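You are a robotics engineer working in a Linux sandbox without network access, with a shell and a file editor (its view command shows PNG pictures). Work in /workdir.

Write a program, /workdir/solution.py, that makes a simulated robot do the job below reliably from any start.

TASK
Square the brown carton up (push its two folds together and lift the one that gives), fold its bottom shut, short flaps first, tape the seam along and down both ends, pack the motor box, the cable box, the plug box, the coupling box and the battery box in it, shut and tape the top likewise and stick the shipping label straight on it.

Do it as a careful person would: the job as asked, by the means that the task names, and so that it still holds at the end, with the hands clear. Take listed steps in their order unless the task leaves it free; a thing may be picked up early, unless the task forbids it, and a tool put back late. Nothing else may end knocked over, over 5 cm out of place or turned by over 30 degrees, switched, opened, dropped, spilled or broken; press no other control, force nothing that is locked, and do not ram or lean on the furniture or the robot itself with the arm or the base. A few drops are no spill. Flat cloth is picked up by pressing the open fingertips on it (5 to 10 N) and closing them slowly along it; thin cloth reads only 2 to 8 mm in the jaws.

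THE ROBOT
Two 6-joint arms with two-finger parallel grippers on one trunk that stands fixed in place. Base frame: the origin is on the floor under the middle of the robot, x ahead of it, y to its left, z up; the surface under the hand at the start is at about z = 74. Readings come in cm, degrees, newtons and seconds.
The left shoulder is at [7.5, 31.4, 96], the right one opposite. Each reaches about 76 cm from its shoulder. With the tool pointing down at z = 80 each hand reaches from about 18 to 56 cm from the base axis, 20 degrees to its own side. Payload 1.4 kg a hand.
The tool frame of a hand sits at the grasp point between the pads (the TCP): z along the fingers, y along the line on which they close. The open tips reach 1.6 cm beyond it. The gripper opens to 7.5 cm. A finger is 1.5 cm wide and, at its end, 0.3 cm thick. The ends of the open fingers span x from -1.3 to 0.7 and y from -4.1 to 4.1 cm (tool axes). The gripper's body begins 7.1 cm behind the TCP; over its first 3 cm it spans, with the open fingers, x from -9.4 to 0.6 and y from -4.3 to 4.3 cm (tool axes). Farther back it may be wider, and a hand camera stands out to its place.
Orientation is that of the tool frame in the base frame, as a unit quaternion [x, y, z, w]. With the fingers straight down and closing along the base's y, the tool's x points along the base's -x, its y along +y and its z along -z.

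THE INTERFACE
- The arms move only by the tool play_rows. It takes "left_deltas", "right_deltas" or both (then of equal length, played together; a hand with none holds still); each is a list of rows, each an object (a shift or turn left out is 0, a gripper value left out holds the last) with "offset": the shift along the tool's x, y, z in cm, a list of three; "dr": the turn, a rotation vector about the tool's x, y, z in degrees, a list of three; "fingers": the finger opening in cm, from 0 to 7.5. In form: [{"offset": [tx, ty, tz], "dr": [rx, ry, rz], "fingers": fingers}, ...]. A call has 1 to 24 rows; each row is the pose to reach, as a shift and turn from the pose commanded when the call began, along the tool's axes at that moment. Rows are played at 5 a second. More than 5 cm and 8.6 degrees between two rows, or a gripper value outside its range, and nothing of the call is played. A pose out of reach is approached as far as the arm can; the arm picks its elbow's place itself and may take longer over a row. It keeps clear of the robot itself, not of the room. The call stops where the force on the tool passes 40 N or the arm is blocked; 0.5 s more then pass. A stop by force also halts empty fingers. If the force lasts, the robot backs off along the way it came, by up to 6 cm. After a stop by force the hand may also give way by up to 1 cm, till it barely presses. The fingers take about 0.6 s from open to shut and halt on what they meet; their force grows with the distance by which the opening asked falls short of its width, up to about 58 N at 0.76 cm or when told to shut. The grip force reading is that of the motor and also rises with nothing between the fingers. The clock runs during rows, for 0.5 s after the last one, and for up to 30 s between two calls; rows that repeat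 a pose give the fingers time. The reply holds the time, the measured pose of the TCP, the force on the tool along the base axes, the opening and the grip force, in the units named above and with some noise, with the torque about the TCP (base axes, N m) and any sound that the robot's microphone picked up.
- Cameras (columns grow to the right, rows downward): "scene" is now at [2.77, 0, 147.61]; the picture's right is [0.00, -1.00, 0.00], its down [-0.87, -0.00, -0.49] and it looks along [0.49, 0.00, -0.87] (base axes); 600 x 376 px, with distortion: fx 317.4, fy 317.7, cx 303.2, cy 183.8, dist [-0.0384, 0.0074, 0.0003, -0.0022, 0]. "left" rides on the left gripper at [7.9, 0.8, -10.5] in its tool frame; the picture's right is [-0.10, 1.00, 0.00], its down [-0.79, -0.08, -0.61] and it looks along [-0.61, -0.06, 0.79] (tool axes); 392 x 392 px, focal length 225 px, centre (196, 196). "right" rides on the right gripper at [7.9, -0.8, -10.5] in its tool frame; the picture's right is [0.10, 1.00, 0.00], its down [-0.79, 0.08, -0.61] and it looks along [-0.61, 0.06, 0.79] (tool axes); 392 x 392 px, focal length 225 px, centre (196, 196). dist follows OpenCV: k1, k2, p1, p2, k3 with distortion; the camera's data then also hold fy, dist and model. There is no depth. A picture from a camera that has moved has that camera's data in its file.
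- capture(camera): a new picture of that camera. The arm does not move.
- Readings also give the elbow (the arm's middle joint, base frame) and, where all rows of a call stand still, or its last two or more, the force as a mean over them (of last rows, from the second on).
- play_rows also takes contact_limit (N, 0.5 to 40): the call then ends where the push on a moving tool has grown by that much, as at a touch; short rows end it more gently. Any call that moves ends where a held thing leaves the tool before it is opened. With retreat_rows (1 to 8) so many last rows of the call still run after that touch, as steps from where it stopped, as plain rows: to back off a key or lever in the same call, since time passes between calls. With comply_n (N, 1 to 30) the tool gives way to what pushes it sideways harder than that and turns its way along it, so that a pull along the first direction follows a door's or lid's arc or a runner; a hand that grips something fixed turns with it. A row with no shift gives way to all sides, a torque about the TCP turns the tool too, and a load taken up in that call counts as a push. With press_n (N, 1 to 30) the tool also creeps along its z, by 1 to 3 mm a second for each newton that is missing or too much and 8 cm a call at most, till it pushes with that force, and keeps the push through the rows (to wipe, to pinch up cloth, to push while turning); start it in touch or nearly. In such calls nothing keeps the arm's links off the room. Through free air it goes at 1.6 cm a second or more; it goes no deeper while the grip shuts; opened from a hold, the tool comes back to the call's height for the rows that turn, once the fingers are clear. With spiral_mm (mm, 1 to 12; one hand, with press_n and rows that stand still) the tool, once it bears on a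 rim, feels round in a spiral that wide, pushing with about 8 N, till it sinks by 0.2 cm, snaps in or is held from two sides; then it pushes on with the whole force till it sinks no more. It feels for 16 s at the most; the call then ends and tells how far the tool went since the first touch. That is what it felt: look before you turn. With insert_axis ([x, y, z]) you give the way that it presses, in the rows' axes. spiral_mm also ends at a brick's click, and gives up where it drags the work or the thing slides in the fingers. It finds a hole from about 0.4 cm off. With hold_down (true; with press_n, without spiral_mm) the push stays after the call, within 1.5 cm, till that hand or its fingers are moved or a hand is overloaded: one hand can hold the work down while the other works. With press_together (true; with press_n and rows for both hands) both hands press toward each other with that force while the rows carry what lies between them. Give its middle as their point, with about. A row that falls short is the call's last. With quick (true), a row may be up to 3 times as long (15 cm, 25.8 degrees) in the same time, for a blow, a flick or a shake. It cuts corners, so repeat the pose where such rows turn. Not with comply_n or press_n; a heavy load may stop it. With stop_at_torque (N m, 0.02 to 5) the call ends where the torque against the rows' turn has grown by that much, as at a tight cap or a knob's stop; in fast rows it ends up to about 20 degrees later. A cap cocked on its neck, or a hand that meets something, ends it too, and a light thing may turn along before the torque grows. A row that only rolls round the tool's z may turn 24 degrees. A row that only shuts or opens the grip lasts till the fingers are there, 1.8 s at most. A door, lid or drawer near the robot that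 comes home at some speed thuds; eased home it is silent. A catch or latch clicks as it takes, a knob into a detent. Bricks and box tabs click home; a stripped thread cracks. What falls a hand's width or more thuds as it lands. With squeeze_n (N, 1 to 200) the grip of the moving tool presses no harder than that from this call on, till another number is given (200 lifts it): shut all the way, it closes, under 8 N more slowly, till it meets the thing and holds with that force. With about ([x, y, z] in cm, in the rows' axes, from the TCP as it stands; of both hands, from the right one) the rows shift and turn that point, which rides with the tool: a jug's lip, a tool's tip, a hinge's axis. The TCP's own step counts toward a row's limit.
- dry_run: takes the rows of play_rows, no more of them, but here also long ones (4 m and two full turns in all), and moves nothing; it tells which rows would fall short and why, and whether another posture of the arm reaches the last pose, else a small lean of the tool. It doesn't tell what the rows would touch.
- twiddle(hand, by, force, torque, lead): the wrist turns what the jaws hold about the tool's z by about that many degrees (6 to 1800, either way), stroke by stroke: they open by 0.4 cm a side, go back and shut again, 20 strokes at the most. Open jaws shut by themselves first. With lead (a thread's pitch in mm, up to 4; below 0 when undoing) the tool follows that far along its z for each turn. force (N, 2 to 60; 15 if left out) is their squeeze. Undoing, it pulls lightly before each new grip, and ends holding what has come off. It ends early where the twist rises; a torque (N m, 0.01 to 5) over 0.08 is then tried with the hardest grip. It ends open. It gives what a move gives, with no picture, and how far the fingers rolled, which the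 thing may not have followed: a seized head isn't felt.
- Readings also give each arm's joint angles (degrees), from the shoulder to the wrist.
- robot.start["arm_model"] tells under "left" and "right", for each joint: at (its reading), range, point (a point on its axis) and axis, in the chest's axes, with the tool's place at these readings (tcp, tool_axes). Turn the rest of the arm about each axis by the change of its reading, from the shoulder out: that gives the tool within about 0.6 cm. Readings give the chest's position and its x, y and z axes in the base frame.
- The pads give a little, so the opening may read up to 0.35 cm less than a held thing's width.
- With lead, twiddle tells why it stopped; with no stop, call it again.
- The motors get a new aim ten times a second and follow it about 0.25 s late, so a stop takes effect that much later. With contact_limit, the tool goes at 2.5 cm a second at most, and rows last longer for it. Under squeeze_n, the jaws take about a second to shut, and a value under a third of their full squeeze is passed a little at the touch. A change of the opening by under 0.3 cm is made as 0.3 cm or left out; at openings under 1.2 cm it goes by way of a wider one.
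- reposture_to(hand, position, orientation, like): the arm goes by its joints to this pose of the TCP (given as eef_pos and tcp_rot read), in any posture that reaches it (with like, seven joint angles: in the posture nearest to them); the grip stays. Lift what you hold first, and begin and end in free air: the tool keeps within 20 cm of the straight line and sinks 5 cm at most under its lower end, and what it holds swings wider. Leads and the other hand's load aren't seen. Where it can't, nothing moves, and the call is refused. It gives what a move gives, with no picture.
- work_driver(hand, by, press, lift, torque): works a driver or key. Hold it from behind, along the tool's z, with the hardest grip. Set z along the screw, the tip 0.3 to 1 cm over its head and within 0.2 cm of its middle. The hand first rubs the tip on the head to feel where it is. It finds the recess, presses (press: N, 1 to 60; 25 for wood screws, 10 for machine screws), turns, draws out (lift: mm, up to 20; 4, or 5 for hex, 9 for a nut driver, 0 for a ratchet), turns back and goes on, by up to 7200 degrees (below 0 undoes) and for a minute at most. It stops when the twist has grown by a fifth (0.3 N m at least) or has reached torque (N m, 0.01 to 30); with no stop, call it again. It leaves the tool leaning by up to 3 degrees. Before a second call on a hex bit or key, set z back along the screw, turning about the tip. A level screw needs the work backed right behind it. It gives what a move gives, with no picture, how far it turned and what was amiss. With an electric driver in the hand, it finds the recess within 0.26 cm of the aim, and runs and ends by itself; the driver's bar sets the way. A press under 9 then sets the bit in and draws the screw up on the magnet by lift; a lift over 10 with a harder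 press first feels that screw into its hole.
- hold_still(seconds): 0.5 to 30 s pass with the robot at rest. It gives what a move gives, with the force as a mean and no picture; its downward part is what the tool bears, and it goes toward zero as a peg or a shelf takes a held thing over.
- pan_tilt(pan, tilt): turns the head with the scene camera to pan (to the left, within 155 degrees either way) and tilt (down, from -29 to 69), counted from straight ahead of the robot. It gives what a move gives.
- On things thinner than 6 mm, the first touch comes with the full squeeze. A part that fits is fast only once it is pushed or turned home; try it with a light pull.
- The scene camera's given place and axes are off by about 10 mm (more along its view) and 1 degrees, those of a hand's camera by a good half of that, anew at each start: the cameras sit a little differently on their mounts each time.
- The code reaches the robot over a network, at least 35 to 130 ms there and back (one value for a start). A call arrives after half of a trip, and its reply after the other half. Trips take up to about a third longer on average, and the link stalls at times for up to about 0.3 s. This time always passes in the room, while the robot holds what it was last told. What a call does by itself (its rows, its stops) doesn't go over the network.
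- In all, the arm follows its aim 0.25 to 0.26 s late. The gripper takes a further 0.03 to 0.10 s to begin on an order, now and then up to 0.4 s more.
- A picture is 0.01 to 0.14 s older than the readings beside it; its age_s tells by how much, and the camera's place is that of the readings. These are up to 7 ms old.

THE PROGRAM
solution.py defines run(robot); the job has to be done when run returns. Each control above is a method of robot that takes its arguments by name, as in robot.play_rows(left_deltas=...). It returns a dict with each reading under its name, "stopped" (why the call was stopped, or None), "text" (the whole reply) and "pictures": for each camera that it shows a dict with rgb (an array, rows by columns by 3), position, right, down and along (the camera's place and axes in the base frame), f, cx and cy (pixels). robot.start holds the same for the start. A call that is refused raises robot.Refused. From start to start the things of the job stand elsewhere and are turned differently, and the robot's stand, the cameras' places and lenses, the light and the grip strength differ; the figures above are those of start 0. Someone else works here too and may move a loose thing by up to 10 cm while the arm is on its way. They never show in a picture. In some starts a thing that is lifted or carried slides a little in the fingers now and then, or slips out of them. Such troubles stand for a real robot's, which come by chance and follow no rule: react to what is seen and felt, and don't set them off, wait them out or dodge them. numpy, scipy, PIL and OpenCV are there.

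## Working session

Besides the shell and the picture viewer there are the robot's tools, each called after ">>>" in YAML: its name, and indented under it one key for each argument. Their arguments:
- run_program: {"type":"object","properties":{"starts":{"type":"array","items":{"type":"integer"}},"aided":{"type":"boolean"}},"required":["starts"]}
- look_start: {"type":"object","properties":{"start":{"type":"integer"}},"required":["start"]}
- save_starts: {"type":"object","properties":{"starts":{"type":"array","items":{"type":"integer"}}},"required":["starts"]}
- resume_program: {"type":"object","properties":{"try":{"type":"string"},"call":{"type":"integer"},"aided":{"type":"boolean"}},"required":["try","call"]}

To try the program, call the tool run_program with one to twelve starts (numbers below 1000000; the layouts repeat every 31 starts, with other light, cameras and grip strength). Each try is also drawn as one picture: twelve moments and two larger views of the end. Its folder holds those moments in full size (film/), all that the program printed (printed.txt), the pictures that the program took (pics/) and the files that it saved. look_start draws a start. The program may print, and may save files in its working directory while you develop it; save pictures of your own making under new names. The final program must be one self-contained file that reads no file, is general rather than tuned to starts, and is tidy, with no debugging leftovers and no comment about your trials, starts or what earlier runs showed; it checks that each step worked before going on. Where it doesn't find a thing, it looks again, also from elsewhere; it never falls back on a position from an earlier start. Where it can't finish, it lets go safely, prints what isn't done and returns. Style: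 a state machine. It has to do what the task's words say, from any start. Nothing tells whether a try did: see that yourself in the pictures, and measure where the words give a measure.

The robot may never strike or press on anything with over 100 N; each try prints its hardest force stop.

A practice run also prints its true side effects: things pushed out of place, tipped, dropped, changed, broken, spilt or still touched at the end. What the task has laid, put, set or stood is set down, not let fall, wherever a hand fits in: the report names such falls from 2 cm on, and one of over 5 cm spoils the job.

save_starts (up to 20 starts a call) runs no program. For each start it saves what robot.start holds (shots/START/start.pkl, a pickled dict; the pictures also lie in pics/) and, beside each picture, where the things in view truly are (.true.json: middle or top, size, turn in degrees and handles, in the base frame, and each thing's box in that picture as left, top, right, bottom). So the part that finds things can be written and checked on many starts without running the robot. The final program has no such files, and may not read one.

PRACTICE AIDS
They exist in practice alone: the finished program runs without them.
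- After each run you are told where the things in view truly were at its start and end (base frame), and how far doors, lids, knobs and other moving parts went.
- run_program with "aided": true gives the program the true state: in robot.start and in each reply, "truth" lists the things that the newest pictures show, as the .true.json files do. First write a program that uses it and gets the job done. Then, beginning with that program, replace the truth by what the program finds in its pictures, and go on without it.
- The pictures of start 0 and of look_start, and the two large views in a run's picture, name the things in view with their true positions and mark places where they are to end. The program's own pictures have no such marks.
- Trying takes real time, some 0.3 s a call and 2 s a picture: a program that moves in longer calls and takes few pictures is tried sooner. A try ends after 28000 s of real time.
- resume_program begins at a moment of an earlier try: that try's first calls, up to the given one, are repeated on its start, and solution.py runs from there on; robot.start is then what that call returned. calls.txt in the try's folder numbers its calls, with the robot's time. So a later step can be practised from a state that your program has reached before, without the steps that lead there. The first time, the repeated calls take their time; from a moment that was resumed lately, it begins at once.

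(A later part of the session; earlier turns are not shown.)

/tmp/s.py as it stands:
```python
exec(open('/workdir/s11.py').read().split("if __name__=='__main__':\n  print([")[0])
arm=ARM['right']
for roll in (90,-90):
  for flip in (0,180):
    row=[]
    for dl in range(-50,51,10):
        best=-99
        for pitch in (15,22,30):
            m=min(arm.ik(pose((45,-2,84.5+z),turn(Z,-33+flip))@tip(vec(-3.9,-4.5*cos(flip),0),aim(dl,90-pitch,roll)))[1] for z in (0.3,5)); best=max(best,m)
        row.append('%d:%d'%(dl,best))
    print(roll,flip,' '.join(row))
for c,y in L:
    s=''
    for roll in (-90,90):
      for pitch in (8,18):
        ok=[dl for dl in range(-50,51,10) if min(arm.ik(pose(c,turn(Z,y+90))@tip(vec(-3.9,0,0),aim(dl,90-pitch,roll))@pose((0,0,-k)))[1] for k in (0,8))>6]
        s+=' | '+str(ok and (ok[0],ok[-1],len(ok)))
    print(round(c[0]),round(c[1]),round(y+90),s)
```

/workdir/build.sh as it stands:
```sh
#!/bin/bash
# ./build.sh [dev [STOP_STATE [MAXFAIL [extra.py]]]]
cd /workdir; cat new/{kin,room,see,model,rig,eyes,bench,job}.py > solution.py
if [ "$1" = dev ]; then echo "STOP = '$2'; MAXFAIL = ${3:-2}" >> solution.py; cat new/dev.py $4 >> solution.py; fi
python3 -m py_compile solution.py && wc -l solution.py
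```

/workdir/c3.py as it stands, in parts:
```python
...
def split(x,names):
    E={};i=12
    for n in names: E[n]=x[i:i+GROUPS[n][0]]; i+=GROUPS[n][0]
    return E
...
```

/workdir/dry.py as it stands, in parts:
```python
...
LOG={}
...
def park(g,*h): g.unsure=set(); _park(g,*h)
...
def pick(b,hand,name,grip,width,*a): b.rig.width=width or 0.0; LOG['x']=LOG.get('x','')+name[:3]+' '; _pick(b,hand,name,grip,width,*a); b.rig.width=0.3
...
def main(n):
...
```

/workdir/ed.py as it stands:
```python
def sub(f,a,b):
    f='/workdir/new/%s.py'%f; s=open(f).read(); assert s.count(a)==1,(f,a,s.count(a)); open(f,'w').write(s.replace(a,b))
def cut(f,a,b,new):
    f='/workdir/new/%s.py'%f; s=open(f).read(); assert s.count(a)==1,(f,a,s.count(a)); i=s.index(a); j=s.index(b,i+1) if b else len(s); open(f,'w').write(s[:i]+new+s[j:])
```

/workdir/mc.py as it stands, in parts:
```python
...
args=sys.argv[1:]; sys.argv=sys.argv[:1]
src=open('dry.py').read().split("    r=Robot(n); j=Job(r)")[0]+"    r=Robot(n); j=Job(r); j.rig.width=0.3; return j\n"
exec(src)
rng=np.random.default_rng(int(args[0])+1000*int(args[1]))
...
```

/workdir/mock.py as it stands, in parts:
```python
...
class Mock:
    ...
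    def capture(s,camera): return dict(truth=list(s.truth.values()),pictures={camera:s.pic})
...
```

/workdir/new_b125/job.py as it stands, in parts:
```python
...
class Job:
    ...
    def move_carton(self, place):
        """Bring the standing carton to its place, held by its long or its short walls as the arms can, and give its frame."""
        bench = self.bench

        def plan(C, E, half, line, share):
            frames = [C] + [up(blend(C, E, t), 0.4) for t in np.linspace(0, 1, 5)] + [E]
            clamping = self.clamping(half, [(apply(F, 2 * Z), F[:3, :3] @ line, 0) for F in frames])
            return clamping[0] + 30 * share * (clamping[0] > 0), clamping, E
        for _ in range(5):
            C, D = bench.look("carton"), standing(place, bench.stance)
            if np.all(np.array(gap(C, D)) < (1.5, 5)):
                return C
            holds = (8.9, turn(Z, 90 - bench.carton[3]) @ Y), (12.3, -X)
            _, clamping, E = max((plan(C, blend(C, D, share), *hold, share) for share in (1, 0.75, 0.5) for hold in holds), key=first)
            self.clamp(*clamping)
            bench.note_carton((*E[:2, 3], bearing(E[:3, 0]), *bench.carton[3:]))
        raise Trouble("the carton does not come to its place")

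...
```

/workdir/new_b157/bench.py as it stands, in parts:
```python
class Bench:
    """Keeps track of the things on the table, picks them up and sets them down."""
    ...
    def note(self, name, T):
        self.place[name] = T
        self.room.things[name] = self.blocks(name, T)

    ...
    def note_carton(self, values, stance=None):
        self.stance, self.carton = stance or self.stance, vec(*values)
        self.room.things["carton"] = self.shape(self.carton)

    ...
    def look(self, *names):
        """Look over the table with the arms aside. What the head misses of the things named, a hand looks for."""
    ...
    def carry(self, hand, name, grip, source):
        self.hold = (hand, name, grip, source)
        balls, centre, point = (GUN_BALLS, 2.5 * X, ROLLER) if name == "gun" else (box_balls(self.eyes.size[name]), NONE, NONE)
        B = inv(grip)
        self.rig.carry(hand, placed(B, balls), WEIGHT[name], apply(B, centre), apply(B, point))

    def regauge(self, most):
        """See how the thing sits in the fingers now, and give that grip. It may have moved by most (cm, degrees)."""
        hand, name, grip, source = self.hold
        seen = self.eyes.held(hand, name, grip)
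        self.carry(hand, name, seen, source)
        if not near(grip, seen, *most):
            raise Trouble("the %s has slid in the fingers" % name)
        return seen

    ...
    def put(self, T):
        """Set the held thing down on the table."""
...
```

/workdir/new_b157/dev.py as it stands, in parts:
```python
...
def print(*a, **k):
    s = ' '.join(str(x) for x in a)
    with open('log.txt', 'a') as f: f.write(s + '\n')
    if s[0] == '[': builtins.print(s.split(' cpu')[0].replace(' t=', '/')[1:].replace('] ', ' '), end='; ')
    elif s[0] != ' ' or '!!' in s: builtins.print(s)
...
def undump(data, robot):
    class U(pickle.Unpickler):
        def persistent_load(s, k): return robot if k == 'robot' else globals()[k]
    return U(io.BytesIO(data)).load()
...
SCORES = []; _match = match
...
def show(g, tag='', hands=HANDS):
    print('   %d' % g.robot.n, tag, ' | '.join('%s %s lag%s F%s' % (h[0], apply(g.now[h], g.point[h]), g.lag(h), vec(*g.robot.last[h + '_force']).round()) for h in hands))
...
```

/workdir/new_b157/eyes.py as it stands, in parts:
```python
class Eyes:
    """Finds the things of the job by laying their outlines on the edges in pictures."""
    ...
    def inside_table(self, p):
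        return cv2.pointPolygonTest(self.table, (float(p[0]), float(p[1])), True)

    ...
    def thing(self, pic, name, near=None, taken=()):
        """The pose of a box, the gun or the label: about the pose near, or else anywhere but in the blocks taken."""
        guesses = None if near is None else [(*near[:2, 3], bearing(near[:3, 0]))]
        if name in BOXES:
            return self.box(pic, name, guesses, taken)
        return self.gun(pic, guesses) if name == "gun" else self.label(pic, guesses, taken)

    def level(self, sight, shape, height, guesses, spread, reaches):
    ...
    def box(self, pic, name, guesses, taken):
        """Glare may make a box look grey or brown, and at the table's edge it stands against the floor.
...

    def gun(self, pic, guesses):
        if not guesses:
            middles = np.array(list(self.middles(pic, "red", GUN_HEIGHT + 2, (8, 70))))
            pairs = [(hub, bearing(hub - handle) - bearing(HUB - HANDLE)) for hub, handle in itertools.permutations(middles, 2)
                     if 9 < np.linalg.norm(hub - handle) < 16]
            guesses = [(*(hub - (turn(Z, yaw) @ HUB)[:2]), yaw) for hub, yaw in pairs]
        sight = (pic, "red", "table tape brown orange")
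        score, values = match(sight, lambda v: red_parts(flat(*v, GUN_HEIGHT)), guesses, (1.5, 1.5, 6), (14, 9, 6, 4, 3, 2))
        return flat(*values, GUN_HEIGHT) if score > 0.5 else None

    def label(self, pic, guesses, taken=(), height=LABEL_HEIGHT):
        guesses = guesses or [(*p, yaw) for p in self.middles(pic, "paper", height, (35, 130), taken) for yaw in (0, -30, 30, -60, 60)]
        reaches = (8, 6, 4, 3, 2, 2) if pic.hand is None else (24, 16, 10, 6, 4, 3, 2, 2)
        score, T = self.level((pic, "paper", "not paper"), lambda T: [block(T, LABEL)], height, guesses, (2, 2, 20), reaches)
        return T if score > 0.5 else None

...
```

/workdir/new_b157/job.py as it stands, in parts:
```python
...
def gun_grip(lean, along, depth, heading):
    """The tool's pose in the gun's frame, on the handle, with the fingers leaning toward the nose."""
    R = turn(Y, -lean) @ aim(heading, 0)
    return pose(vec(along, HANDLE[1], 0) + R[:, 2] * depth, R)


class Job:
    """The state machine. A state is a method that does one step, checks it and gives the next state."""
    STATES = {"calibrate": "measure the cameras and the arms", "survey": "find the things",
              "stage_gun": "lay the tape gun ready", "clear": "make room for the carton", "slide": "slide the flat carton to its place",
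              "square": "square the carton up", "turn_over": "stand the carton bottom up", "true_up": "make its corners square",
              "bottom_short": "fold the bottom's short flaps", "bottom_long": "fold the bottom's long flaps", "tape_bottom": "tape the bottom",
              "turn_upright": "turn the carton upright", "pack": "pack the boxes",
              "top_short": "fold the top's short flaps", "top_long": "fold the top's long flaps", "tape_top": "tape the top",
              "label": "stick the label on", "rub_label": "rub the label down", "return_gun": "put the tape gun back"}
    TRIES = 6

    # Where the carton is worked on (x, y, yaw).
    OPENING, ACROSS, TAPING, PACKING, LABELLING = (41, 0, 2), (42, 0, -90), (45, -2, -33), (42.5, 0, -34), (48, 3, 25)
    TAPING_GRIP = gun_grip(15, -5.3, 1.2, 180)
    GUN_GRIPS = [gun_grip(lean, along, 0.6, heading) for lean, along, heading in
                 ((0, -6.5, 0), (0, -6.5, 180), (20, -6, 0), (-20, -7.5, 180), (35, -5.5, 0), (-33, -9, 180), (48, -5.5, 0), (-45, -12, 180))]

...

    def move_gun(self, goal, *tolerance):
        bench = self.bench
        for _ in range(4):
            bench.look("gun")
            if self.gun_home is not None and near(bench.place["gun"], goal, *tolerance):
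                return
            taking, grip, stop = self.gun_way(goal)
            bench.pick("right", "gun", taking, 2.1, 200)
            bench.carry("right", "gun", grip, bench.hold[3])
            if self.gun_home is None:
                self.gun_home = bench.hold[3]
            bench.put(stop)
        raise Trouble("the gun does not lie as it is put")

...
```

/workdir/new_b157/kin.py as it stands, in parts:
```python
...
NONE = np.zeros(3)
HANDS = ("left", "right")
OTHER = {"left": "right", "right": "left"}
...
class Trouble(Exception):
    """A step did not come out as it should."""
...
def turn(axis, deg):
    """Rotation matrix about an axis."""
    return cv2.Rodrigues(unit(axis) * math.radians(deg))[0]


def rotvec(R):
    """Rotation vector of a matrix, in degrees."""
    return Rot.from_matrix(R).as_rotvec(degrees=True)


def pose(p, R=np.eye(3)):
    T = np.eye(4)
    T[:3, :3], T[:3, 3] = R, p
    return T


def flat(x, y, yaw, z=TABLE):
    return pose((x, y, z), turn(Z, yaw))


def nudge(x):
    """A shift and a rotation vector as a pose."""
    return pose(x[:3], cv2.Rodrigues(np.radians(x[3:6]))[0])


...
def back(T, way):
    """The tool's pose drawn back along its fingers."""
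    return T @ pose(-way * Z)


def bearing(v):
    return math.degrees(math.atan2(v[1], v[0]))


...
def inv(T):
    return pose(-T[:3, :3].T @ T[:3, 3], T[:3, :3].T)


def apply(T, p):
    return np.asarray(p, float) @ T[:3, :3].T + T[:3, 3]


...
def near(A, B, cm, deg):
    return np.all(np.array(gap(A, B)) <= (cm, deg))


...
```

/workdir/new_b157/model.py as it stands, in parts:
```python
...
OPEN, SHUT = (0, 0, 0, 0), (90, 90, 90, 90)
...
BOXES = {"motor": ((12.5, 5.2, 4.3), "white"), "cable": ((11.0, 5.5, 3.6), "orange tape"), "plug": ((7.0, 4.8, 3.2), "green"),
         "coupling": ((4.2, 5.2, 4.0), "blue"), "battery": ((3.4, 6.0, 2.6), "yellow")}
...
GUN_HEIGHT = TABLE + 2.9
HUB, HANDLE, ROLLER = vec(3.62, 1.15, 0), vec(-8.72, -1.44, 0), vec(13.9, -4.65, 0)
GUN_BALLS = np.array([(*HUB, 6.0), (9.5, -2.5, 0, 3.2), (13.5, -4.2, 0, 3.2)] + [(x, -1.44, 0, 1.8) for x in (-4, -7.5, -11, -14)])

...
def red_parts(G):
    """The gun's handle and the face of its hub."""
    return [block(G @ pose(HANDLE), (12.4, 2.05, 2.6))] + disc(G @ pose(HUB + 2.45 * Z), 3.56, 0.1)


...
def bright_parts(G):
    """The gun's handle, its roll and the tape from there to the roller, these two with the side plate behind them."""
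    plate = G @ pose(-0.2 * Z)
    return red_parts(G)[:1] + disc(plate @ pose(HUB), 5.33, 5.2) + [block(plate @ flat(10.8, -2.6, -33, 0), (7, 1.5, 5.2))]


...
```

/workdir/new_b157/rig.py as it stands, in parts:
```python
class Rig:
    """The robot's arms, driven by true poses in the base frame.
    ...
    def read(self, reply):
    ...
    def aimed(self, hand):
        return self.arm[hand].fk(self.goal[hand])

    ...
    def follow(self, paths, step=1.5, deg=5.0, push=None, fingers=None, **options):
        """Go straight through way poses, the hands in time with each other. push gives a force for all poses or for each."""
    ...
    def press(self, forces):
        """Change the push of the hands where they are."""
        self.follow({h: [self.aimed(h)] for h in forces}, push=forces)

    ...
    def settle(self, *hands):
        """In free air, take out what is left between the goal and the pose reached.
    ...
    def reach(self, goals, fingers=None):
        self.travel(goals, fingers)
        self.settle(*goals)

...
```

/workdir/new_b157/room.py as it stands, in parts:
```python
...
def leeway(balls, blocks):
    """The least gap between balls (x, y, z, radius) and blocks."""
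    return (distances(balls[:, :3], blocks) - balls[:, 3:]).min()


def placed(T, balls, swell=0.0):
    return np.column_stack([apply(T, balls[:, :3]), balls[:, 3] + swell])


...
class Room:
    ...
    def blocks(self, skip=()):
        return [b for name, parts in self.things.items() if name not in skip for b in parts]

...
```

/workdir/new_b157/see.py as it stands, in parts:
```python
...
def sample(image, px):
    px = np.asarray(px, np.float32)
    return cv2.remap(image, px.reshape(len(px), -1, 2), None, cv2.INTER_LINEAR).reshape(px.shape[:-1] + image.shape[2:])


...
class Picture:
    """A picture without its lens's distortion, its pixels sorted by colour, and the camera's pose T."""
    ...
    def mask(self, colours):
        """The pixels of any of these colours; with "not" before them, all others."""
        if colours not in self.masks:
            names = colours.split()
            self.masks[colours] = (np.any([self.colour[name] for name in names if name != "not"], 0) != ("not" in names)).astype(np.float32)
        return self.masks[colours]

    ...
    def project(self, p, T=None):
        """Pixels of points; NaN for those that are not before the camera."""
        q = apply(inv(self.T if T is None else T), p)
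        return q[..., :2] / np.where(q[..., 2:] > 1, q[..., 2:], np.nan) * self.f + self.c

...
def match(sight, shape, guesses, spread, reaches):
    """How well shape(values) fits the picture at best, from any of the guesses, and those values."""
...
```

View /tmp/flipped.png

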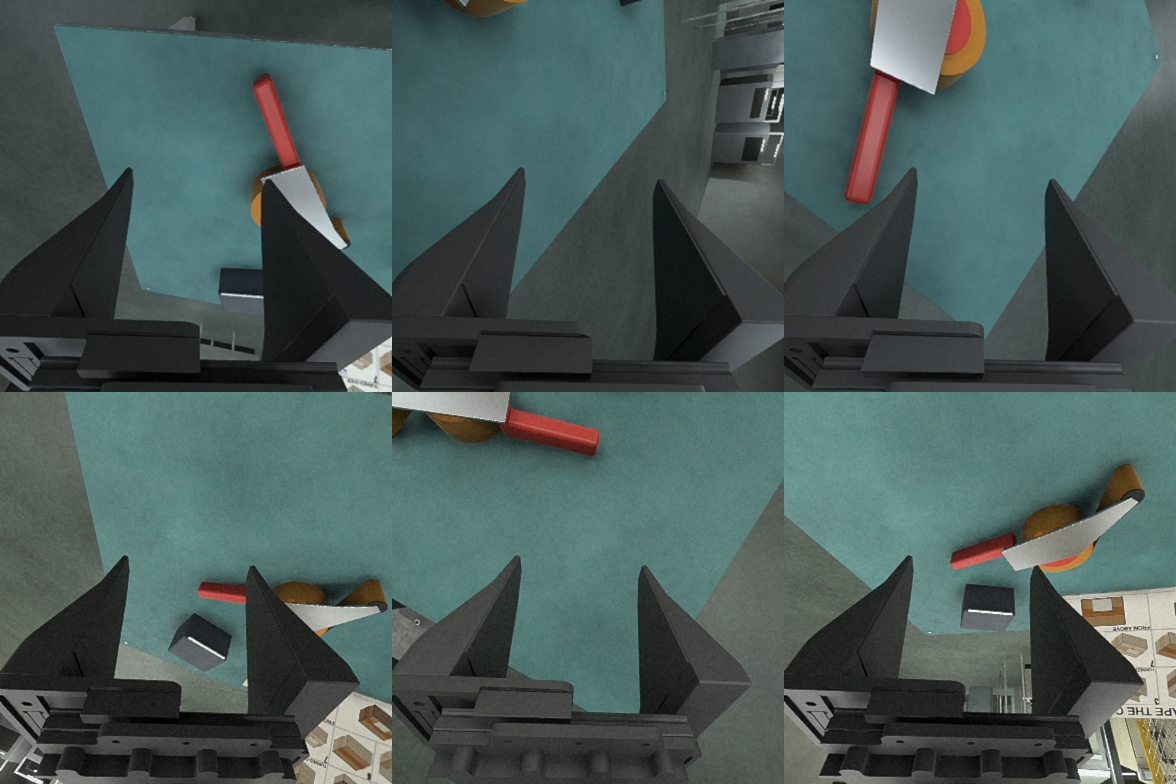

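```bash
cd /workdir && cat > e_.py <<'E'
from ed import *
sub('model','''GUN_BALLS = np''','''PLATE = [(0, 0, -2.7), (3, -0.8, -2.7), (6, -2, -2.7)]
ROLLED = pose(HANDLE, turn(X, 180)) @ pose(-HANDLE)
GUN_BALLS = np''')
sub('eyes','''        guesses = None if near is None else [(*near[:2, 3], bearing(near[:3, 0]))]
        if name in BOXES:
            return self.box(pic, name, guesses, taken)
        return self.gun(pic, guesses) if name == "gun" else self.label(pic, guesses, taken)
''','''        if name == "gun":
            return self.gun(pic, near)
        guesses = None if near is None else [(*near[:2, 3], bearing(near[:3, 0]))]
        return self.box(pic, name, guesses, taken) if name in BOXES else self.label(pic, guesses, taken)
''')
cut('eyes','    def gun(self, pic, guesses):','    def label(','''    def gun(self, pic, near):
        """A gun that has fallen may lie rolled over, with its grey side plate on top. From close by, a hand may see too little of it to tell."""
        if near is None:
            middles = np.array(list(self.middles(pic, "red", GUN_HEIGHT + 2, (8, 70))))
            pairs = [(hub, bearing(hub - handle) - bearing(HUB - HANDLE)) for hub, handle in itertools.permutations(middles, 2)
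                     if 9 < np.linalg.norm(hub - handle) < 16]
            guesses = [(*(hub - (turn(Z, yaw) @ HUB)[:2]), yaw) for hub, yaw in pairs]
            rolled = [(*(handle - (turn(Z, yaw) @ HANDLE)[:2]), yaw) for handle in middles for yaw in range(0, 360, 20)]
        else:
            guesses = rolled = [(*(near @ ROLLED if near[2, 2] < 0 else near)[:2, 3], bearing(near[:3, 0]))]
        trusted = near is not None and pic.hand is not None
        search = (1.5, 1.5, 6), (14, 9, 6, 4, 3, 2)
        if not trusted or near[2, 2] < 0:
            sight = (pic, "red orange tape brown yellow white", "table")
            score, values = match(sight, lambda v: bright_parts(flat(*v, GUN_HEIGHT - 0.2) @ ROLLED), rolled, *search)
            G = flat(*values, GUN_HEIGHT - 0.2) @ ROLLED if score > 0.45 else None
            if trusted or G is not None and sample(pic.mask("grey"), pic.project(apply(G, np.array(PLATE)))).mean() > 0.6:
                return G
        score, values = match((pic, "red", "table tape brown orange"), lambda v: red_parts(flat(*v, GUN_HEIGHT)), guesses, *search)
        return flat(*values, GUN_HEIGHT) if score > 0.5 else None

    def offered(self, hand, G):
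        """The pose of the gun that the other hand holds out at about G."""
        sight = (self.capture(hand), "red", "not red")
        score, values = match(sight, lambda v: red_parts(G @ nudge(v)), [np.zeros(6)], (1, 1, 0.5, 1, 1, 4), (24, 16, 10, 6, 4, 3, 2))
        if score < 0.35:
            raise Trouble("the %s hand does not see the gun" % hand)
        return G @ nudge(values)

''')
sub('bench','''    def regauge(self, most):''','''    def hand_over(self, G, grip, source):
        """Hold the gun out at G, where the other hand takes it with this grip."""
        rig, (hand, name, held, _) = self.rig, self.hold
        other = OTHER[hand]
        rig.reach({hand: G @ held})
        rig.reach({other: back(G @ grip, 9)}, {other: 6})
        G = self.eyes.offered(other, G)
        rig.follow({other: [back(G @ grip, 4.5)]})
        rig.settle(other)
        rig.follow({other: [G @ grip]}, step=1)
        rig.grip(other, 0, 6, squeeze_n=200)
        if abs(rig.opening[other] - rig.opening[hand]) > 0.55:
            rig.grip(other, 6)
            rig.follow({other: [back(G @ grip, 9)]})
            raise Trouble("the %s hand has missed the gun" % other)
        rig.carry(hand)
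        self.carry(other, name, grip, source)
        rig.press(dict.fromkeys(HANDS, NONE))
        rig.grip(hand, 6)
        rig.follow({hand: [back(rig.aimed(hand), 9)]})
        rig.park(hand)

    def regauge(self, most):''')
sub('job','''        for _ in range(4):
            bench.look("gun")
            if self.gun_home is not None''','''        for _ in range(5):
            bench.look("gun")
            if bench.place["gun"][2, 2] < 0:
                self.right_gun()
                continue
            if self.gun_home is not None''')
sub('job','''    def move_gun(self, goal, *tolerance):''','''    def righting(self):
        """How to turn the rolled gun back: the right hand's grip, where it holds the gun out, the left hand's grip, and where that lays it."""
        bench, rig = self.bench, self.rig

        def rate(hand, T, way=7):
            return min(rig.rate(hand, [T, back(T, way)], 5.5, ["gun"]), 12)

        def clear(G, skip):
            return leeway(placed(G, GUN_BALLS), self.room.blocks(skip))

        def laying(G, grip):
            merit = rate("left", G @ grip)
            return merit if merit < 0 else min(merit, max(rate("right", G @ again) for again in self.GUN_GRIPS[:4]))
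        spots = [flat(x, y, yaw, GUN_HEIGHT) for x in range(28, 57, 4) for y in range(-40, -9, 5) for yaw in range(-105, 1, 15)]
        spots = [G for G in spots if clear(G, ("table", "gun")) > 1 and min(map(self.eyes.inside_table, apply(G, np.array([HUB, ROLLER])))) > 5]
        stations = [pose((x, y, z), turn(Z, yaw) @ turn(Y, pitch) @ turn(X, roll)) @ pose(-HANDLE) for x in (32, 42) for y in (-20, -8) for z in (108, 118)
                    for yaw in (-25, 0, 25) for pitch in (20, 50, 80) for roll in (-70, -90, -110)]
        stations = [H for H in stations if clear(H, ("gun",)) > 4]
        takings = [(rate("right", bench.place["gun"] @ grip) - abs(lean) / 10, grip) for heading in (0, 180) for lean in (0, 20, -20, 35, -35, 48)
                   for grip in [ROLLED @ gun_grip(lean, -6 - max(-lean, 0) / 20, 0.6, heading)]]
        layings = [(*max(((laying(G, grip), G) for G in spots), key=first, default=(-100, None)), grip) for lean in (30, 45, 60)
                   for grip in [gun_grip(lean, -11.5, 0.6, 0)]]
        rights = [(merit, grip, np.array([rate("right", H @ grip, 9) for H in stations])) for merit, grip in takings if merit > -6]
        lefts = [(merit, G, grip, np.array([rate("left", H @ grip, 9) for H in stations])) for merit, G, grip in layings if merit > 0]
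        ways = [(min(both.max(), laid) + taken / 2, held, stations[both.argmax()], grip, G) for taken, held, right in rights for laid, G, grip, left in lefts
                for both in [np.minimum(right, left)] if both.max() > 0]
        if not ways:
            raise Trouble("the gun cannot be turned back")
        return max(ways, key=first)[1:]

    def right_gun(self):
        bench = self.bench
        held, station, grip, G = self.righting()
        bench.pick("right", "gun", held, 2.1, 200)
        bench.hand_over(station, grip, G)
        bench.put(G)

    def move_gun(self, goal, *tolerance):''')
E
python3 e_.py && ./build.sh && sed -n 1,60p dry.py | cut -c1-200; cat mock.py | head -60 | cut -c1-200; grep -n -A8 "^def aim" new/kin.py
```

```text
2219 solution.py
"""kinematic dry run of the whole job on known layouts: python3 dry.py [layouts]"""
from nt import *
import sys
LAY=pickle.load(open('layouts.pkl','rb'))
class Robot:
    class Refused(Exception): pass
    def __init__(s,n): s.start=pickle.load(open(f'shots/{n}/start.pkl','rb')); s.t=0
LOG={}
def play(g,commands,fingers=None,**o):
    n=len(next(iter(commands.values()))); g.robot.t+=0.2*n+0.7*math.ceil(n/24)
    for h in commands:
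        g.sent[h]=commands[h][-1]; g.angles[h]=g.goal[h]; g.now[h]=g.arm[h].fk(g.goal[h])
        if fingers and h in fingers: g.opening[h]=fingers[h] if fingers[h] or 'squeeze_n' not in o else g.width
    g.motors=dict(g.sent)
_run=Rig.run
Rig.lag=lambda g,h: NONE
def run_(g,angles,*a,**k):
    for h,Q in angles.items():
        m=min(g.arm[h].ik(g.arm[h].fk(q))[1] for q in Q); LOG['m']=min(LOG.get('m',99),m)
        d=g.gauge(h,0,('carton','table','label')+tuple(BOXES)+('gun',))(np.array(Q)).min(); LOG['c']=min(LOG.get('c',99),d)
    QL,QR=(np.array(angles[h]) if h in angles else g.goal[h][None] for h in HANDS); LOG['a']=min(LOG.get('a',99),g.apart(QL,QR,0).min())
    return _run(g,angles,*a,**k)
Rig.run=run_; Rig.play=play; Rig.wait=lambda g,s: setattr(g.robot,'t',g.robot.t+s)
_park=Rig.park
def park(g,*h): g.unsure=set(); _park(g,*h)
Rig.park=park
_pick=Bench.pick
def pick(b,hand,name,grip,width,*a): b.rig.width=width or 0.0; LOG['x']=LOG.get('x','')+name[:3]+' '; _pick(b,hand,name,grip,width,*a); b.rig.width=0.3
Bench.pick=pick
_di=Job.draw_in
def di(j,name,path,goal):
    LOG['x']=LOG.get('x','')+'hook-%s(%d) '%(name[:3],2*len(path)-8); _di(j,name,path,goal)
Job.draw_in=di
Job.stuck_label=lambda j: pose((0,-3.7,0)); Eyes.capture=lambda e,n: None; Eyes.held=lambda e,h,n,g: g
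Eyes.carton=lambda e,pic,shape,guess,*a: (1,guess); Bench.toppled=lambda b,p: False
exec(__import__('textwrap').dedent(open('new/job.py').read().split('    def tape(self):')[1].split('    def check_tape')[0].join(('    def tape(self):',''))).replace('< 0.6 for','< 0.9 for')); Job.tap
def main(n):
    L=LAY[n]; Eyes.calibrate=lambda e: vec(*L['carton'],2)
    def sur(e,pic):
        x,y={20:(18,55),21:(20,61),22:(24,72),23:(29,54),24:(19,65),25:(20,65),26:(20,70),27:(27,67),28:(19,54),29:(21,61),30:(18,70),10:(15,60),11:(30,60),12:(19,55),13:(20,70),14:(25,64.5),15:(15,55
        if '-t' in sys.argv: y=max(50.5,max(v[1] for k,v in L.items() if 'box' in k)+5)
        e.table=np.float32([(x,y-130),(x+78,y-130),(x+78,y),(x,y)]).reshape(-1,1,2); e.rig.room.things['board']=[block(pose((max(v[0] for k,v in L.items() if 'box' in k)+21,10,89)),(24,45,30)),block(p
    Eyes.surroundings=sur
    def thing(e,pic,name,near=None,taken=()):
        if near is not None: return near
        if name=='gun': return flat(*L.get('red tape gun',(L['carton'][0],L['carton'][1]-42,10)),GUN_HEIGHT)
        if name=='label': x,y,a=L.get('shipping label',(70,-35,-90)); return flat(x,y,a+90,LABEL_HEIGHT)
        x,y,a=L[name+' box']; s=e.size[name]; return box_pose((x,y,a+90*(s[0]<s[1])),s)
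    Eyes.thing=thing
    r=Robot(n); j=Job(r); j.rig.width=0.3; out=''; t0=time.time(); seq=[]
    while j.state!='done' and not ('-c' in sys.argv and j.state=='square'):
        st=j.state
        if not seq or seq[-1][0]!=st: LOG.clear(); seq.append([st,None])
        try: j.state=getattr(j,st)()
        except Trouble as e: out+=' FAIL %s: %s'%(st,e); seq[-1][1]=dict(LOG); break
        seq[-1][1]=dict(LOG)
        if j.failures[st]>=5: out+=' LOOP '+st; break
    bad=' '.join('%s(m%.0f c%.1f a%.1f)'%(s,l.get('m',99),l.get('c',99),l.get('a',99)) for s,l in seq if l.get('m',99)<3 or l.get('c',99)<-3 or l.get('a',99)<0 or '-v' in sys.argv)
    print(n,'%.0fs cpu %.0f'%(r.t,time.time()-t0),bad,'|',' / '.join(l.get('x','') for s,l in seq if s in('clear','pack')),out,flush=True)
if __name__=='__main__':
"""kinematic stand-in for the robot: python3 mock.py RUN  (uses that run's last dumped reply and truth)"""
import sys,pickle,os,copy,numpy as np
from scipy.spatial.transform import Rotation as Rot
class Mock:
    class Refused(Exception): pass
    def __init__(s,d):
        s.start,s.truth,s.pic=pickle.load(open(d+'/last.pkl','rb')); s.r=copy.deepcopy(s.start)
    def play_rows(s,**k):
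        for h in ('left','right'):
            rows=k.get(h+'_deltas')
            if rows:
                R=Rot.from_quat(s.r[h+'_tcp_rot']); s.r[h+'_eef_pos']=list(s.r[h+'_eef_pos']+R.apply(rows[-1]['offset'])); s.r[h+'_tcp_rot']=list((R*Rot.from_rotvec(rows[-1]['dr'],degrees=True)).as_qu
                s.r[h+'_opening']=rows[-1].get('fingers',s.r[h+'_opening']); n=len(rows)
        s.r['time_s']+=0.2*n+0.7; s.r['stopped']=None; return dict(s.r)
    def capture(s,camera): return dict(truth=list(s.truth.values()),pictures={camera:s.pic})
    def dry_run(s,**k): return dict(text="")
    def hold_still(s,seconds): return dict(s.r)
if __name__=='__main__':
    os.makedirs('/tmp/mock',exist_ok=True); os.chdir('/tmp/mock'); import runpy,glob
    runpy.run_path('/workdir/solution.py')['run'](Mock(glob.glob('/workdir/runs/%s*'%sys.argv[1])[0]))
105:def aim(heading, lean, roll=0):
106-    """Tool axes with the fingers leaning from straight down toward a heading; unrolled, the camera trails."""
107-    return turn(Z, heading) @ tool(vec(sin(lean), 0, -cos(lean)), vec(-cos(lean), 0, -sin(lean))) @ turn(Z, roll)
108-
109-
110-def tip(p, R):
111-    """The tool's pose with its fingertips at p."""
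112-    return pose(np.asarray(p, float) - R @ TIP, R)
113-
```

```bash
cd /workdir && python3 - <<'E'
from ed import *
sub('job','''for lean in (30, 45, 60)
                   for grip in [gun_grip(lean, -11.5, 0.6, 0)]]''','''for lean in (30, 45, 60) for heading in (0, 180)
                   for grip in [gun_grip(lean, -11.5, 0.6, heading)]]''')
E
cat nt.py | cut -c1-200; cat > g1.py <<'E'
from nt import *
import json, glob
from PIL import Image
def load(f):
    d=json.load(open(f[:-4]+'.json')); d['rgb']=np.array(Image.open(f).convert('RGB')); return d
e=Eyes.__new__(Eyes); e.inside_table=lambda p: 10
for f in ['runs/157_start58/pics/832_scene.png','runs/157_start51/pics/936_scene.png']+sorted(glob.glob('runs/157_start58/pics/8[345]*right.png'))[:4]+sorted(glob.glob('runs/157_start51/pics/9[345]*right.png'))[:4]+[sorted(glob.glob('runs/157_start%d/pics/*scene.png'%s))[k] for s in range(51,62) for k in (2,12)]:
    d=load(f); pic=Picture(d); t=time.time()
    G=e.gun(pic,None); s='-' if G is None else '%s %.0f z%+.0f'%(G[:3,3].round(1),bearing(G[:3,0]),G[2,2])
    if G is not None:
        G2=e.gun(pic,G); s+=' | '+('-' if G2 is None else '%s %.0f z%+.0f'%(G2[:3,3].round(1),bearing(G2[:3,0]),G2[2,2]))
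    print(f[5:],s,'%.1fs'%(time.time()-t))
E
cat > g2.py <<'E'
import sys; sys.argv=sys.argv[:1]
src=open('dry.py').read().split("if __name__")[0].replace("    while j.state!='done' and","    while j.state!=STOPAT and").replace("    bad=' '.join","    return j\n    bad=' '.join")
exec(src)
Eyes.offered=lambda e,h,G: G
import copy
for n,STOPAT,(x,y,yaw) in ((20,'tape_bottom',(50.8,-35,109)),(27,'return_gun',(42,-33,33)),(23,'tape_top',(40,-40,-120)),(5,'stage_gun',(45,-30,170))):
    j=main(n); b=j.bench; b.note('gun',flat(x,y,yaw,GUN_HEIGHT-0.2)@ROLLED); b.rig.park(); t=time.time()
    try:
        held,H,grip,G=j.righting()
        print(n,STOPAT,'t%.0f'%(time.time()-t),'held',held[:3,2].round(2),held[:3,0].round(2),'H',H[:3,3].round(),H[:3,0].round(2),H[:3,2].round(2),'grip',grip[:3,2].round(2),grip[:3,0].round(2),'G',G[:2,3],round(bearing(G[:3,0])))
        LOG.clear(); j.righting=lambda: (held,H,grip,G); b.rig.width=2.1
        bp=Bench.pick; Bench.pick=lambda b,*a: (bp(b,*a), setattr(b.rig,'width',2.1))
        j.right_gun(); Bench.pick=bp; print('  ',LOG); LOG.clear()
        j.gun_home=flat(42,-40,10,GUN_HEIGHT); j.move_gun(j.gun_home,3,12); print('  ',LOG)
    except Trouble as e: print(n,'FAIL',e,time.time()-t)
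E
(OMP_NUM_THREADS=1 python3 g1.py > /tmp/g1.txt 2>&1 &) ; OMP_NUM_THREADS=1 timeout 200 python3 g2.py 2>&1 | tail -20; cat /tmp/g1.txt
```

```text
import json, pickle, glob, time, warnings
for _f in ('kin','room','see','model','rig','eyes','bench','job'): exec(compile(open('/workdir/new/%s.py'%_f).read(),_f,'exec'))
np.set_printoptions(precision=2, suppress=True, linewidth=170)
def loadp(png):
    d=json.load(open(png[:-4]+'.json')); d['rgb']=cv2.imread(png)[...,::-1]
    first=png[:png.rindex('/')]+'/000_'+png.split('_')[-1]
    return Picture(d,None if first==png or not glob.glob(first) else TEAL(first))
import functools
TEAL=functools.cache(lambda f: loadp(f).teal)
def overlay(pic,px,S=3,im=None,col=(255,0,255)):
    im=cv2.resize(pic.rgb[...,::-1],None,fx=S,fy=S,interpolation=cv2.INTER_CUBIC) if im is None else im
    ends,t,n=pic.outline(px,2)
    for p in between(px,ends,t): cv2.circle(im,tuple(int(round(v)) for v in (p+0.5)*S-0.5),1,col,-1)
    return im
_st=pickle.load(open('/workdir/shots/17/start.pkl','rb'))
ARM={h:Arm(_st['arm_model'][h],np.array(_st['chest position'])) for h in HANDS}
20 tape_bottom t0 held [0. 0. 1.] [ 1.  0. -0.] H [ 39. -11. 114.] [ 0.85 -0.4  -0.34] [0.42 0.91 0.  ] grip [ 0.5   0.   -0.87] [-0.87  0.   -0.5 ] G [ 28. -35.] -90
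   {'x': 'gun ', 'm': np.float64(6.834289963862702), 'c': np.float64(4.859999999977467), 'a': np.float64(-2.3253204599682764)}
   {'m': np.float64(25.00019574096845), 'c': np.float64(4.859999999992332), 'a': np.float64(16.81254807232507), 'x': 'gun '}
27 return_gun t1 held [0.34 0.   0.94] [-0.94  0.    0.34] H [ 39. -11. 104.] [ 0.85 -0.4  -0.34] [0.42 0.91 0.  ] grip [ 0.5   0.   -0.87] [-0.87  0.   -0.5 ] G [ 36. -35.] -75
   {'x': 'gun ', 'm': np.float64(10.757006773999308), 'c': np.float64(5.097772367969747), 'a': np.float64(-2.3253204599606425)}
   {'m': np.float64(28.00000000017873), 'c': np.float64(5.0837270406266315), 'a': np.float64(19.285535254467174), 'x': 'gun '}
23 tape_top t0 held [0. 0. 1.] [ 1.  0. -0.] H [ 39. -11. 104.] [ 0.85 -0.4  -0.34] [0.42 0.91 0.  ] grip [ 0.5   0.   -0.87] [-0.87  0.   -0.5 ] G [ 36. -35.] -75
   {'x': 'gun ', 'm': np.float64(10.653428481745394), 'c': np.float64(5.09389996415472), 'a': np.float64(-2.325320459968327)}
   {'m': np.float64(28.000000000178716), 'c': np.float64(5.09389996415472), 'a': np.float64(18.53952092958805), 'x': 'gun '}
5 FAIL the gun cannot be turned back 0.2217881679534912
157_start58/pics/832_scene.png [ 42.8 -29.5  76.7] 30 z-1 | [ 42.8 -29.5  76.7] 30 z-1 1.0s
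157_start51/pics/936_scene.png [ 46.9 -35.3  76.7] 108 z-1 | [ 46.9 -35.3  76.7] 108 z-1 1.4s
157_start58/pics/835_right.png [ 40.4 -31.5  76.7] 36 z-1 | [ 40.4 -31.4  76.7] 35 z-1 1.3s
157_start58/pics/838_right.png - 0.0s
157_start58/pics/841_right.png [ 41.2 -31.7  76.7] 34 z-1 | [ 41.2 -31.7  76.7] 34 z-1 3.1s
157_start58/pics/844_right.png [ 41.3 -31.7  76.7] 34 z-1 | [ 41.3 -31.7  76.7] 34 z-1 1.4s
157_start51/pics/939_right.png [ 50.4 -35.7  76.7] 106 z-1 | [ 50.3 -35.7  76.7] 106 z-1 1.3s
157_start51/pics/943_right.png - 1.4s
157_start51/pics/947_right.png [ 50.  -35.5  76.7] 106 z-1 | [ 50.  -35.5  76.7] 106 z-1 1.1s
157_start51/pics/951_right.png [ 51.  -34.4  76.7] 107 z-1 | [ 51.  -34.4  76.7] 107 z-1 1.2s
157_start51/pics/067_scene.png [ 42.2 -37.1  76.9] -14 z+1 | [ 42.2 -37.1  76.9] -14 z+1 2.3s
157_start51/pics/143_scene.png [ 37.3 -51.3  76.9] 31 z+1 | [ 37.3 -51.3  76.9] 31 z+1 2.4s
157_start52/pics/068_scene.png [ 45.3 -43.6  76.9] -2 z+1 | [ 45.3 -43.6  76.9] -2 z+1 2.3s
157_start52/pics/173_scene.png [ 47.3 -55.1  76.9] 30 z+1 | [ 47.3 -55.1  76.9] 30 z+1 2.8s
157_start53/pics/068_scene.png [ 54.8 -35.8  76.9] 13 z+1 | [ 54.8 -35.8  76.9] 13 z+1 2.1s
157_start53/pics/180_scene.png [ 54.8 -47.2  76.9] 44 z+1 | [ 54.8 -47.2  76.9] 44 z+1 2.6s
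157_start54/pics/071_scene.png [ 52.9 -47.9  76.9] 11 z+1 | [ 52.9 -47.9  76.9] 11 z+1 2.3s
157_start54/pics/164_scene.png [ 49.4 -57.2  76.9] 37 z+1 | [ 49.3 -57.2  76.9] 37 z+1 2.4s
157_start55/pics/068_scene.png [ 38.7 -38.1  76.9] 33 z+1 | [ 38.7 -38.1  76.9] 33 z+1 2.1s
157_start55/pics/165_scene.png - 1.2s
157_start56/pics/069_scene.png [ 41.9 -35.4  76.9] 22 z+1 | [ 41.9 -35.4  76.9] 22 z+1 2.5s
157_start56/pics/161_scene.png - 1.0s
157_start57/pics/070_scene.png [ 42.6 -25.8  76.9] 17 z+1 | [ 42.6 -25.8  76.9] 17 z+1 2.0s
157_start57/pics/178_scene.png - 1.1s
157_start58/pics/072_scene.png [ 51.5 -32.9  76.9] 6 z+1 | [ 51.5 -32.9  76.9] 6 z+1 2.4s
157_start58/pics/176_scene.png [ 30.5 -55.1  76.7] -146 z-1 | [ 30.5 -55.1  76.7] -146 z-1 2.3s
157_start59/pics/067_scene.png [ 38.7 -48.3  76.9] 19 z+1 | [ 38.7 -48.3  76.9] 19 z+1 2.3s
157_start59/pics/183_scene.png [ 35.6 -50.5  76.9] 34 z+1 | [ 35.6 -50.5  76.9] 34 z+1 2.3s
157_start60/pics/069_scene.png [ 45.2 -40.4  76.9] 13 z+1 | [ 45.2 -40.3  76.9] 14 z+1 2.1s
157_start60/pics/180_scene.png [ 49.1 -56.2  76.9] 35 z+1 | [ 49.1 -56.2  76.9] 35 z+1 2.2s
157_start61/pics/068_scene.png [ 38.6 -35.   76.9] 16 z+1 | [ 38.6 -35.   76.9] 16 z+1 2.5s
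157_start61/pics/131_scene.png [ 39.5 -48.3  76.9] 35 z+1 | [ 39.5 -48.3  76.9] 35 z+1 2.2s
```

```bash
cd /workdir && python3 - <<'E'
from ed import *
cut('eyes','        trusted = near is not None and pic.hand is not None','    def offered(','''        search = (1.5, 1.5, 6), (14, 9, 6, 4, 3, 2)

        def shows(colour, G, points):
            return G is not None and sample(pic.mask(colour), pic.project(apply(G, np.array(points)))).mean() > 0.6
        score, values = match((pic, "red", "table tape brown orange"), lambda v: red_parts(flat(*v, GUN_HEIGHT)), guesses, *search)
        upright = flat(*values, GUN_HEIGHT) if score > 0.5 else None
        close = near is not None and pic.hand is not None
        if near[2, 2] > 0 if close else shows("red", upright, HUB_FACE):
            return upright
        sight = (pic, "red orange tape brown yellow white", "table")
        score, values = match(sight, lambda v: bright_parts(flat(*v, GUN_HEIGHT - 0.2) @ ROLLED), rolled, *search)
        G = flat(*values, GUN_HEIGHT - 0.2) @ ROLLED if score > 0.45 else None
        return G if close or shows("grey", G, PLATE) and self.inside_table(apply(G, HUB)) > 0 else upright

''')
sub('model','''PLATE = [(0, 0, -2.7), (3, -0.8, -2.7), (6, -2, -2.7)]''','''HUB_FACE, PLATE = HUB + [(2, 0, 2.45), (0, 2, 2.45), (-2, 0, 2.45), (0, -2, 2.45)], [(0, 0, -2.7), (3, -0.8, -2.7), (6, -2, -2.7)]''')
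E
OMP_NUM_THREADS=1 python3 g1.py 2>&1 | cut -c1-110 | head -16; sed -n '612,640p' runs/157_start58/calls.txt | tr '\n' ';'; ls runs/157_start58/pics | grep scene.png | tail -14 | tr '\n' ' '; ./build.sh dev stage_gun 2
```

```text
157_start58/pics/832_scene.png [ 42.8 -29.5  76.7] 30 z-1 | [ 42.8 -29.5  76.7] 30 z-1 1.0s
157_start51/pics/936_scene.png [ 46.9 -35.3  76.7] 108 z-1 | [ 46.9 -35.3  76.7] 108 z-1 1.1s
157_start58/pics/835_right.png [ 40.4 -31.5  76.7] 36 z-1 | [ 40.4 -31.4  76.7] 35 z-1 1.4s
157_start58/pics/838_right.png - 0.0s
157_start58/pics/841_right.png [ 41.2 -31.7  76.7] 34 z-1 | [ 41.2 -31.7  76.7] 34 z-1 3.1s
157_start58/pics/844_right.png [ 41.3 -31.7  76.7] 34 z-1 | [ 41.3 -31.7  76.7] 34 z-1 1.4s
157_start51/pics/939_right.png [ 50.4 -35.7  76.7] 106 z-1 | [ 50.3 -35.7  76.7] 106 z-1 1.2s
157_start51/pics/943_right.png - 1.5s
157_start51/pics/947_right.png [ 50.  -35.5  76.7] 106 z-1 | [ 50.  -35.5  76.7] 106 z-1 1.3s
157_start51/pics/951_right.png [ 51.  -34.4  76.7] 107 z-1 | [ 51.  -34.4  76.7] 107 z-1 1.3s
157_start51/pics/067_scene.png [ 42.2 -37.1  76.9] -14 z+1 | [ 42.2 -37.1  76.9] -14 z+1 0.1s
157_start51/pics/143_scene.png [ 37.3 -51.3  76.9] 31 z+1 | [ 37.3 -51.3  76.9] 31 z+1 0.1s
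157_start52/pics/068_scene.png [ 45.3 -43.6  76.9] -2 z+1 | [ 45.3 -43.6  76.9] -2 z+1 0.1s
157_start52/pics/173_scene.png [ 47.3 -55.1  76.9] 30 z+1 | [ 47.3 -55.1  76.9] 30 z+1 0.2s
157_start53/pics/068_scene.png [ 54.8 -35.8  76.9] 13 z+1 | [ 54.8 -35.8  76.9] 13 z+1 0.1s
157_start53/pics/180_scene.png [ 54.8 -47.2  76.9] 44 z+1 | [ 54.8 -47.2  76.9] 44 z+1 0.1s
612 1196.0 s capture;613 1196.4 s capture;614 1196.8 s capture;615 1202.0 s play_rows;616 1202.2 s capture;617 1205.4 s play_rows;618 1209.1 s play_rows;619 1212.8 s play_rows;620 1216.5 s play_rows;621 1220.6 s play_rows;622 1224.3 s play_rows;623 1229.4 s play_rows;624 1229.5 s capture;625 1230.0 s capture;626 1230.3 s capture;627 1233.7 s play_rows;628 1234.8 s hold_still;629 1234.9 s capture;630 1240.7 s play_rows;631 1241.8 s hold_still;632 1241.9 s capture;633 1245.4 s play_rows;634 1246.5 s hold_still;635 1246.7 s capture;636 1252.7 s play_rows;637 1254.5 s play_rows;638 1255.7 s hold_still;639 1255.8 s capture;640 1258.9 s play_rows;640_scene.png 649_scene.png 650_scene.png 651_scene.png 652_scene.png 654_scene.png 662_scene.png 663_scene.png 664_scene.png 698_scene.png 732_scene.png 766_scene.png 799_scene.png 832_scene.png 2362 solution.py
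```

>>> run_program:
  starts: [58]

```text
start 58: the program ran to its end; ended at 115 s after 62 calls; force stops 0; side effects: none; picture: runs/158_start58/film.png
truly, at the start (base frame, cm): motor box middle [34.3, 30.7, 76.1], turned 20.0 degrees; brown carton inside top [46.2, 6.3, 82.8], turned -105.0 degrees; cable box middle [53.8, 26.3, 75.8], turned 164.0 degrees; plug box middle [74.5, 16.4, 75.6], turned -166.0 degrees; coupling box middle [59.3, 44.8, 76.0], turned 54.0 degrees; battery box middle [54.4, 35.9, 75.3], turned -144.0 degrees; shipping label middle [77.3, -32.6, 81.5], turned -75.0 degrees; brown carton back bottom flap middle [37.1, -8.8, 75.2], turned to 0.0 degrees (shut 90.0, open 0.0); brown carton back wall middle [46.1, -11.2, 75.2], turned to 178.0 degrees (shut 90.0, open 0.0); brown carton front bottom flap middle [41.4, 7.6, 74.2], turned to 0.0 degrees (shut 90.0, open 0.0); brown carton left bottom flap middle [42.7, 10.9, 74.9], turned to 0.0 degrees (shut 90.0, open 0.0); brown carton left wall middle [51.4, 8.6, 74.9], turned to 2.0 degrees (shut 90.0, open 0.0); brown carton back top flap middle [55.2, -13.6, 75.2], turned to 0.0 degrees (shut 90.0, open 0.0); brown carton front top flap middle [59.6, 2.8, 74.2], turned to 0.0 degrees (shut 90.0, open 0.0); brown carton left top flap middle [60.1, 6.3, 74.9], turned to 0.0 degrees (shut 90.0, open 0.0); red tape gun middle [51.0, -35.7, 76.9], turned 6.0 degrees
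truly, at the end (base frame, cm): brown carton middle [50.5, 5.2, 74.2], turned -105.0 degrees; motor box middle [34.3, 30.7, 76.1], turned 20.0 degrees; brown carton inside top [46.2, 6.3, 82.8], turned -105.0 degrees; cable box middle [53.8, 26.3, 75.8], turned 164.0 degrees; plug box middle [74.5, 16.4, 75.6], turned -166.0 degrees; coupling box middle [59.3, 44.8, 76.0], turned 54.0 degrees; battery box middle [54.4, 35.9, 75.3], turned -144.0 degrees; shipping label middle [77.3, -32.6, 81.5], turned -75.0 degrees; red tape gun middle [51.0, -35.7, 76.9], turned 6.0 degrees
truly, parts that move: brown carton back bottom flap turns from 90 (shut) to 0 (open) degrees: 0 at the start, 0 to 0 on the way, 0 at the end; brown carton back wall turns from 90 (shut) to 0 (open) degrees: 178 at the start, 178 to 178 on the way, 178 at the end; brown carton front bottom flap turns from 90 (shut) to 0 (open) degrees: 0 at the start, 0 to 0 on the way, 0 at the end; brown carton left bottom flap turns from 90 (shut) to 0 (open) degrees: 0 at the start, 0 to 0 on the way, 0 at the end; brown carton left wall turns from 90 (shut) to 0 (open) degrees: 2 at the start, 2 to 2 on the way, 2 at the end; brown carton back top flap turns from 90 (shut) to 0 (open) degrees: 0 at the start, 0 to 0 on the way, 0 at the end; brown carton front top flap turns from 90 (shut) to 0 (open) degrees: 0 at the start, 0 to 0 on the way, 0 at the end; brown carton left top flap turns from 90 (shut) to 0 (open) degrees: 0 at the start, 0 to 0 on the way, 0 at the end
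1/2 calibrate; 58/110 survey; 62/115 stage_gun;
```

```bash
cd /workdir && sed -n '640,668p' runs/157_start58/calls.txt | tr '\n' ';'; cat > x58.py <<'E'

def restore(robot):
    with open('/workdir/runs/158_start58/log3.pkl', 'rb') as f:
        while True:
            try: k, n, data = pickle.load(f)
            except EOFError: break
    job = undump(data, robot); b, g = job.bench, job.rig
    g.read(robot.start); g.goal, g.sent = dict(g.angles), dict(g.motors); g.unsure = set(HANDS)
    job.gun_home = b.place['gun']
    for n in list(BOXES): del b.place[n]; del b.room.things[n]
    del b.place['label']
    b.note_carton([48, 3, 22, 90, *SHUT], 'upright')
    job.state = 'return_gun'
    return job
_off = Eyes.offered
def off(e, h, G):
    S = _off(e, h, G); print('   %d offered' % e.rig.robot.n, (inv(G) @ S)[:3, 3], rotvec((inv(G) @ S)[:3, :3]), 'q%.2f' % max(SCORES)); SCORES.clear(); return S
Eyes.offered = off
_g = Rig.grip
def gr(g, h, *a, **k):
    _g(g, h, *a, **k); show(g, 'grip %s %.2f' % (h, g.opening[h]))
Rig.grip = gr
E
grep -n "note_carton\|^SHUT" new/job.py new/model.py | head; ./build.sh dev none 2 x58.py
```

```text
640 1258.9 s play_rows;641 1260.0 s hold_still;642 1260.2 s capture;643 1265.0 s play_rows;644 1266.2 s hold_still;645 1266.3 s capture;646 1271.5 s play_rows;647 1272.6 s hold_still;648 1272.7 s capture;649 1278.4 s play_rows;650 1279.6 s play_rows;651 1280.7 s hold_still;652 1280.8 s capture;653 1281.9 s play_rows;654 1282.9 s play_rows;655 1283.7 s play_rows;656 1284.6 s play_rows;657 1285.6 s play_rows;658 1286.8 s play_rows;659 1291.3 s play_rows;660 1291.5 s capture;661 1294.5 s play_rows;662 1295.6 s hold_still;663 1295.7 s capture;664 1301.1 s play_rows;665 1302.2 s hold_still;666 1302.3 s capture;667 1307.4 s play_rows;668 1308.5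 s hold_still;new/job.py:96:        self.bench.note_carton(self.eyes.calibrate(), "lying")
new/job.py:383:        bench.note_carton((*end[:2, 3], bearing(end[:3, 0]), bench.carton[3]))
new/job.py:433:        bench.note_carton((*bench.carton[:3], 87))
new/job.py:513:            bench.note_carton((*E[:2, 3], bearing(E[:3, 0]), 90, *bench.carton[4:]))
new/job.py:523:            bench.note_carton((*self.ACROSS, 90, *OPEN), "bottom up")
new/job.py:550:        bench.note_carton((*keys[-1], *bench.carton[4:]))
new/job.py:681:        bench.note_carton((*self.PACKING, 90, *OPEN), "upright")
2384 solution.py
```

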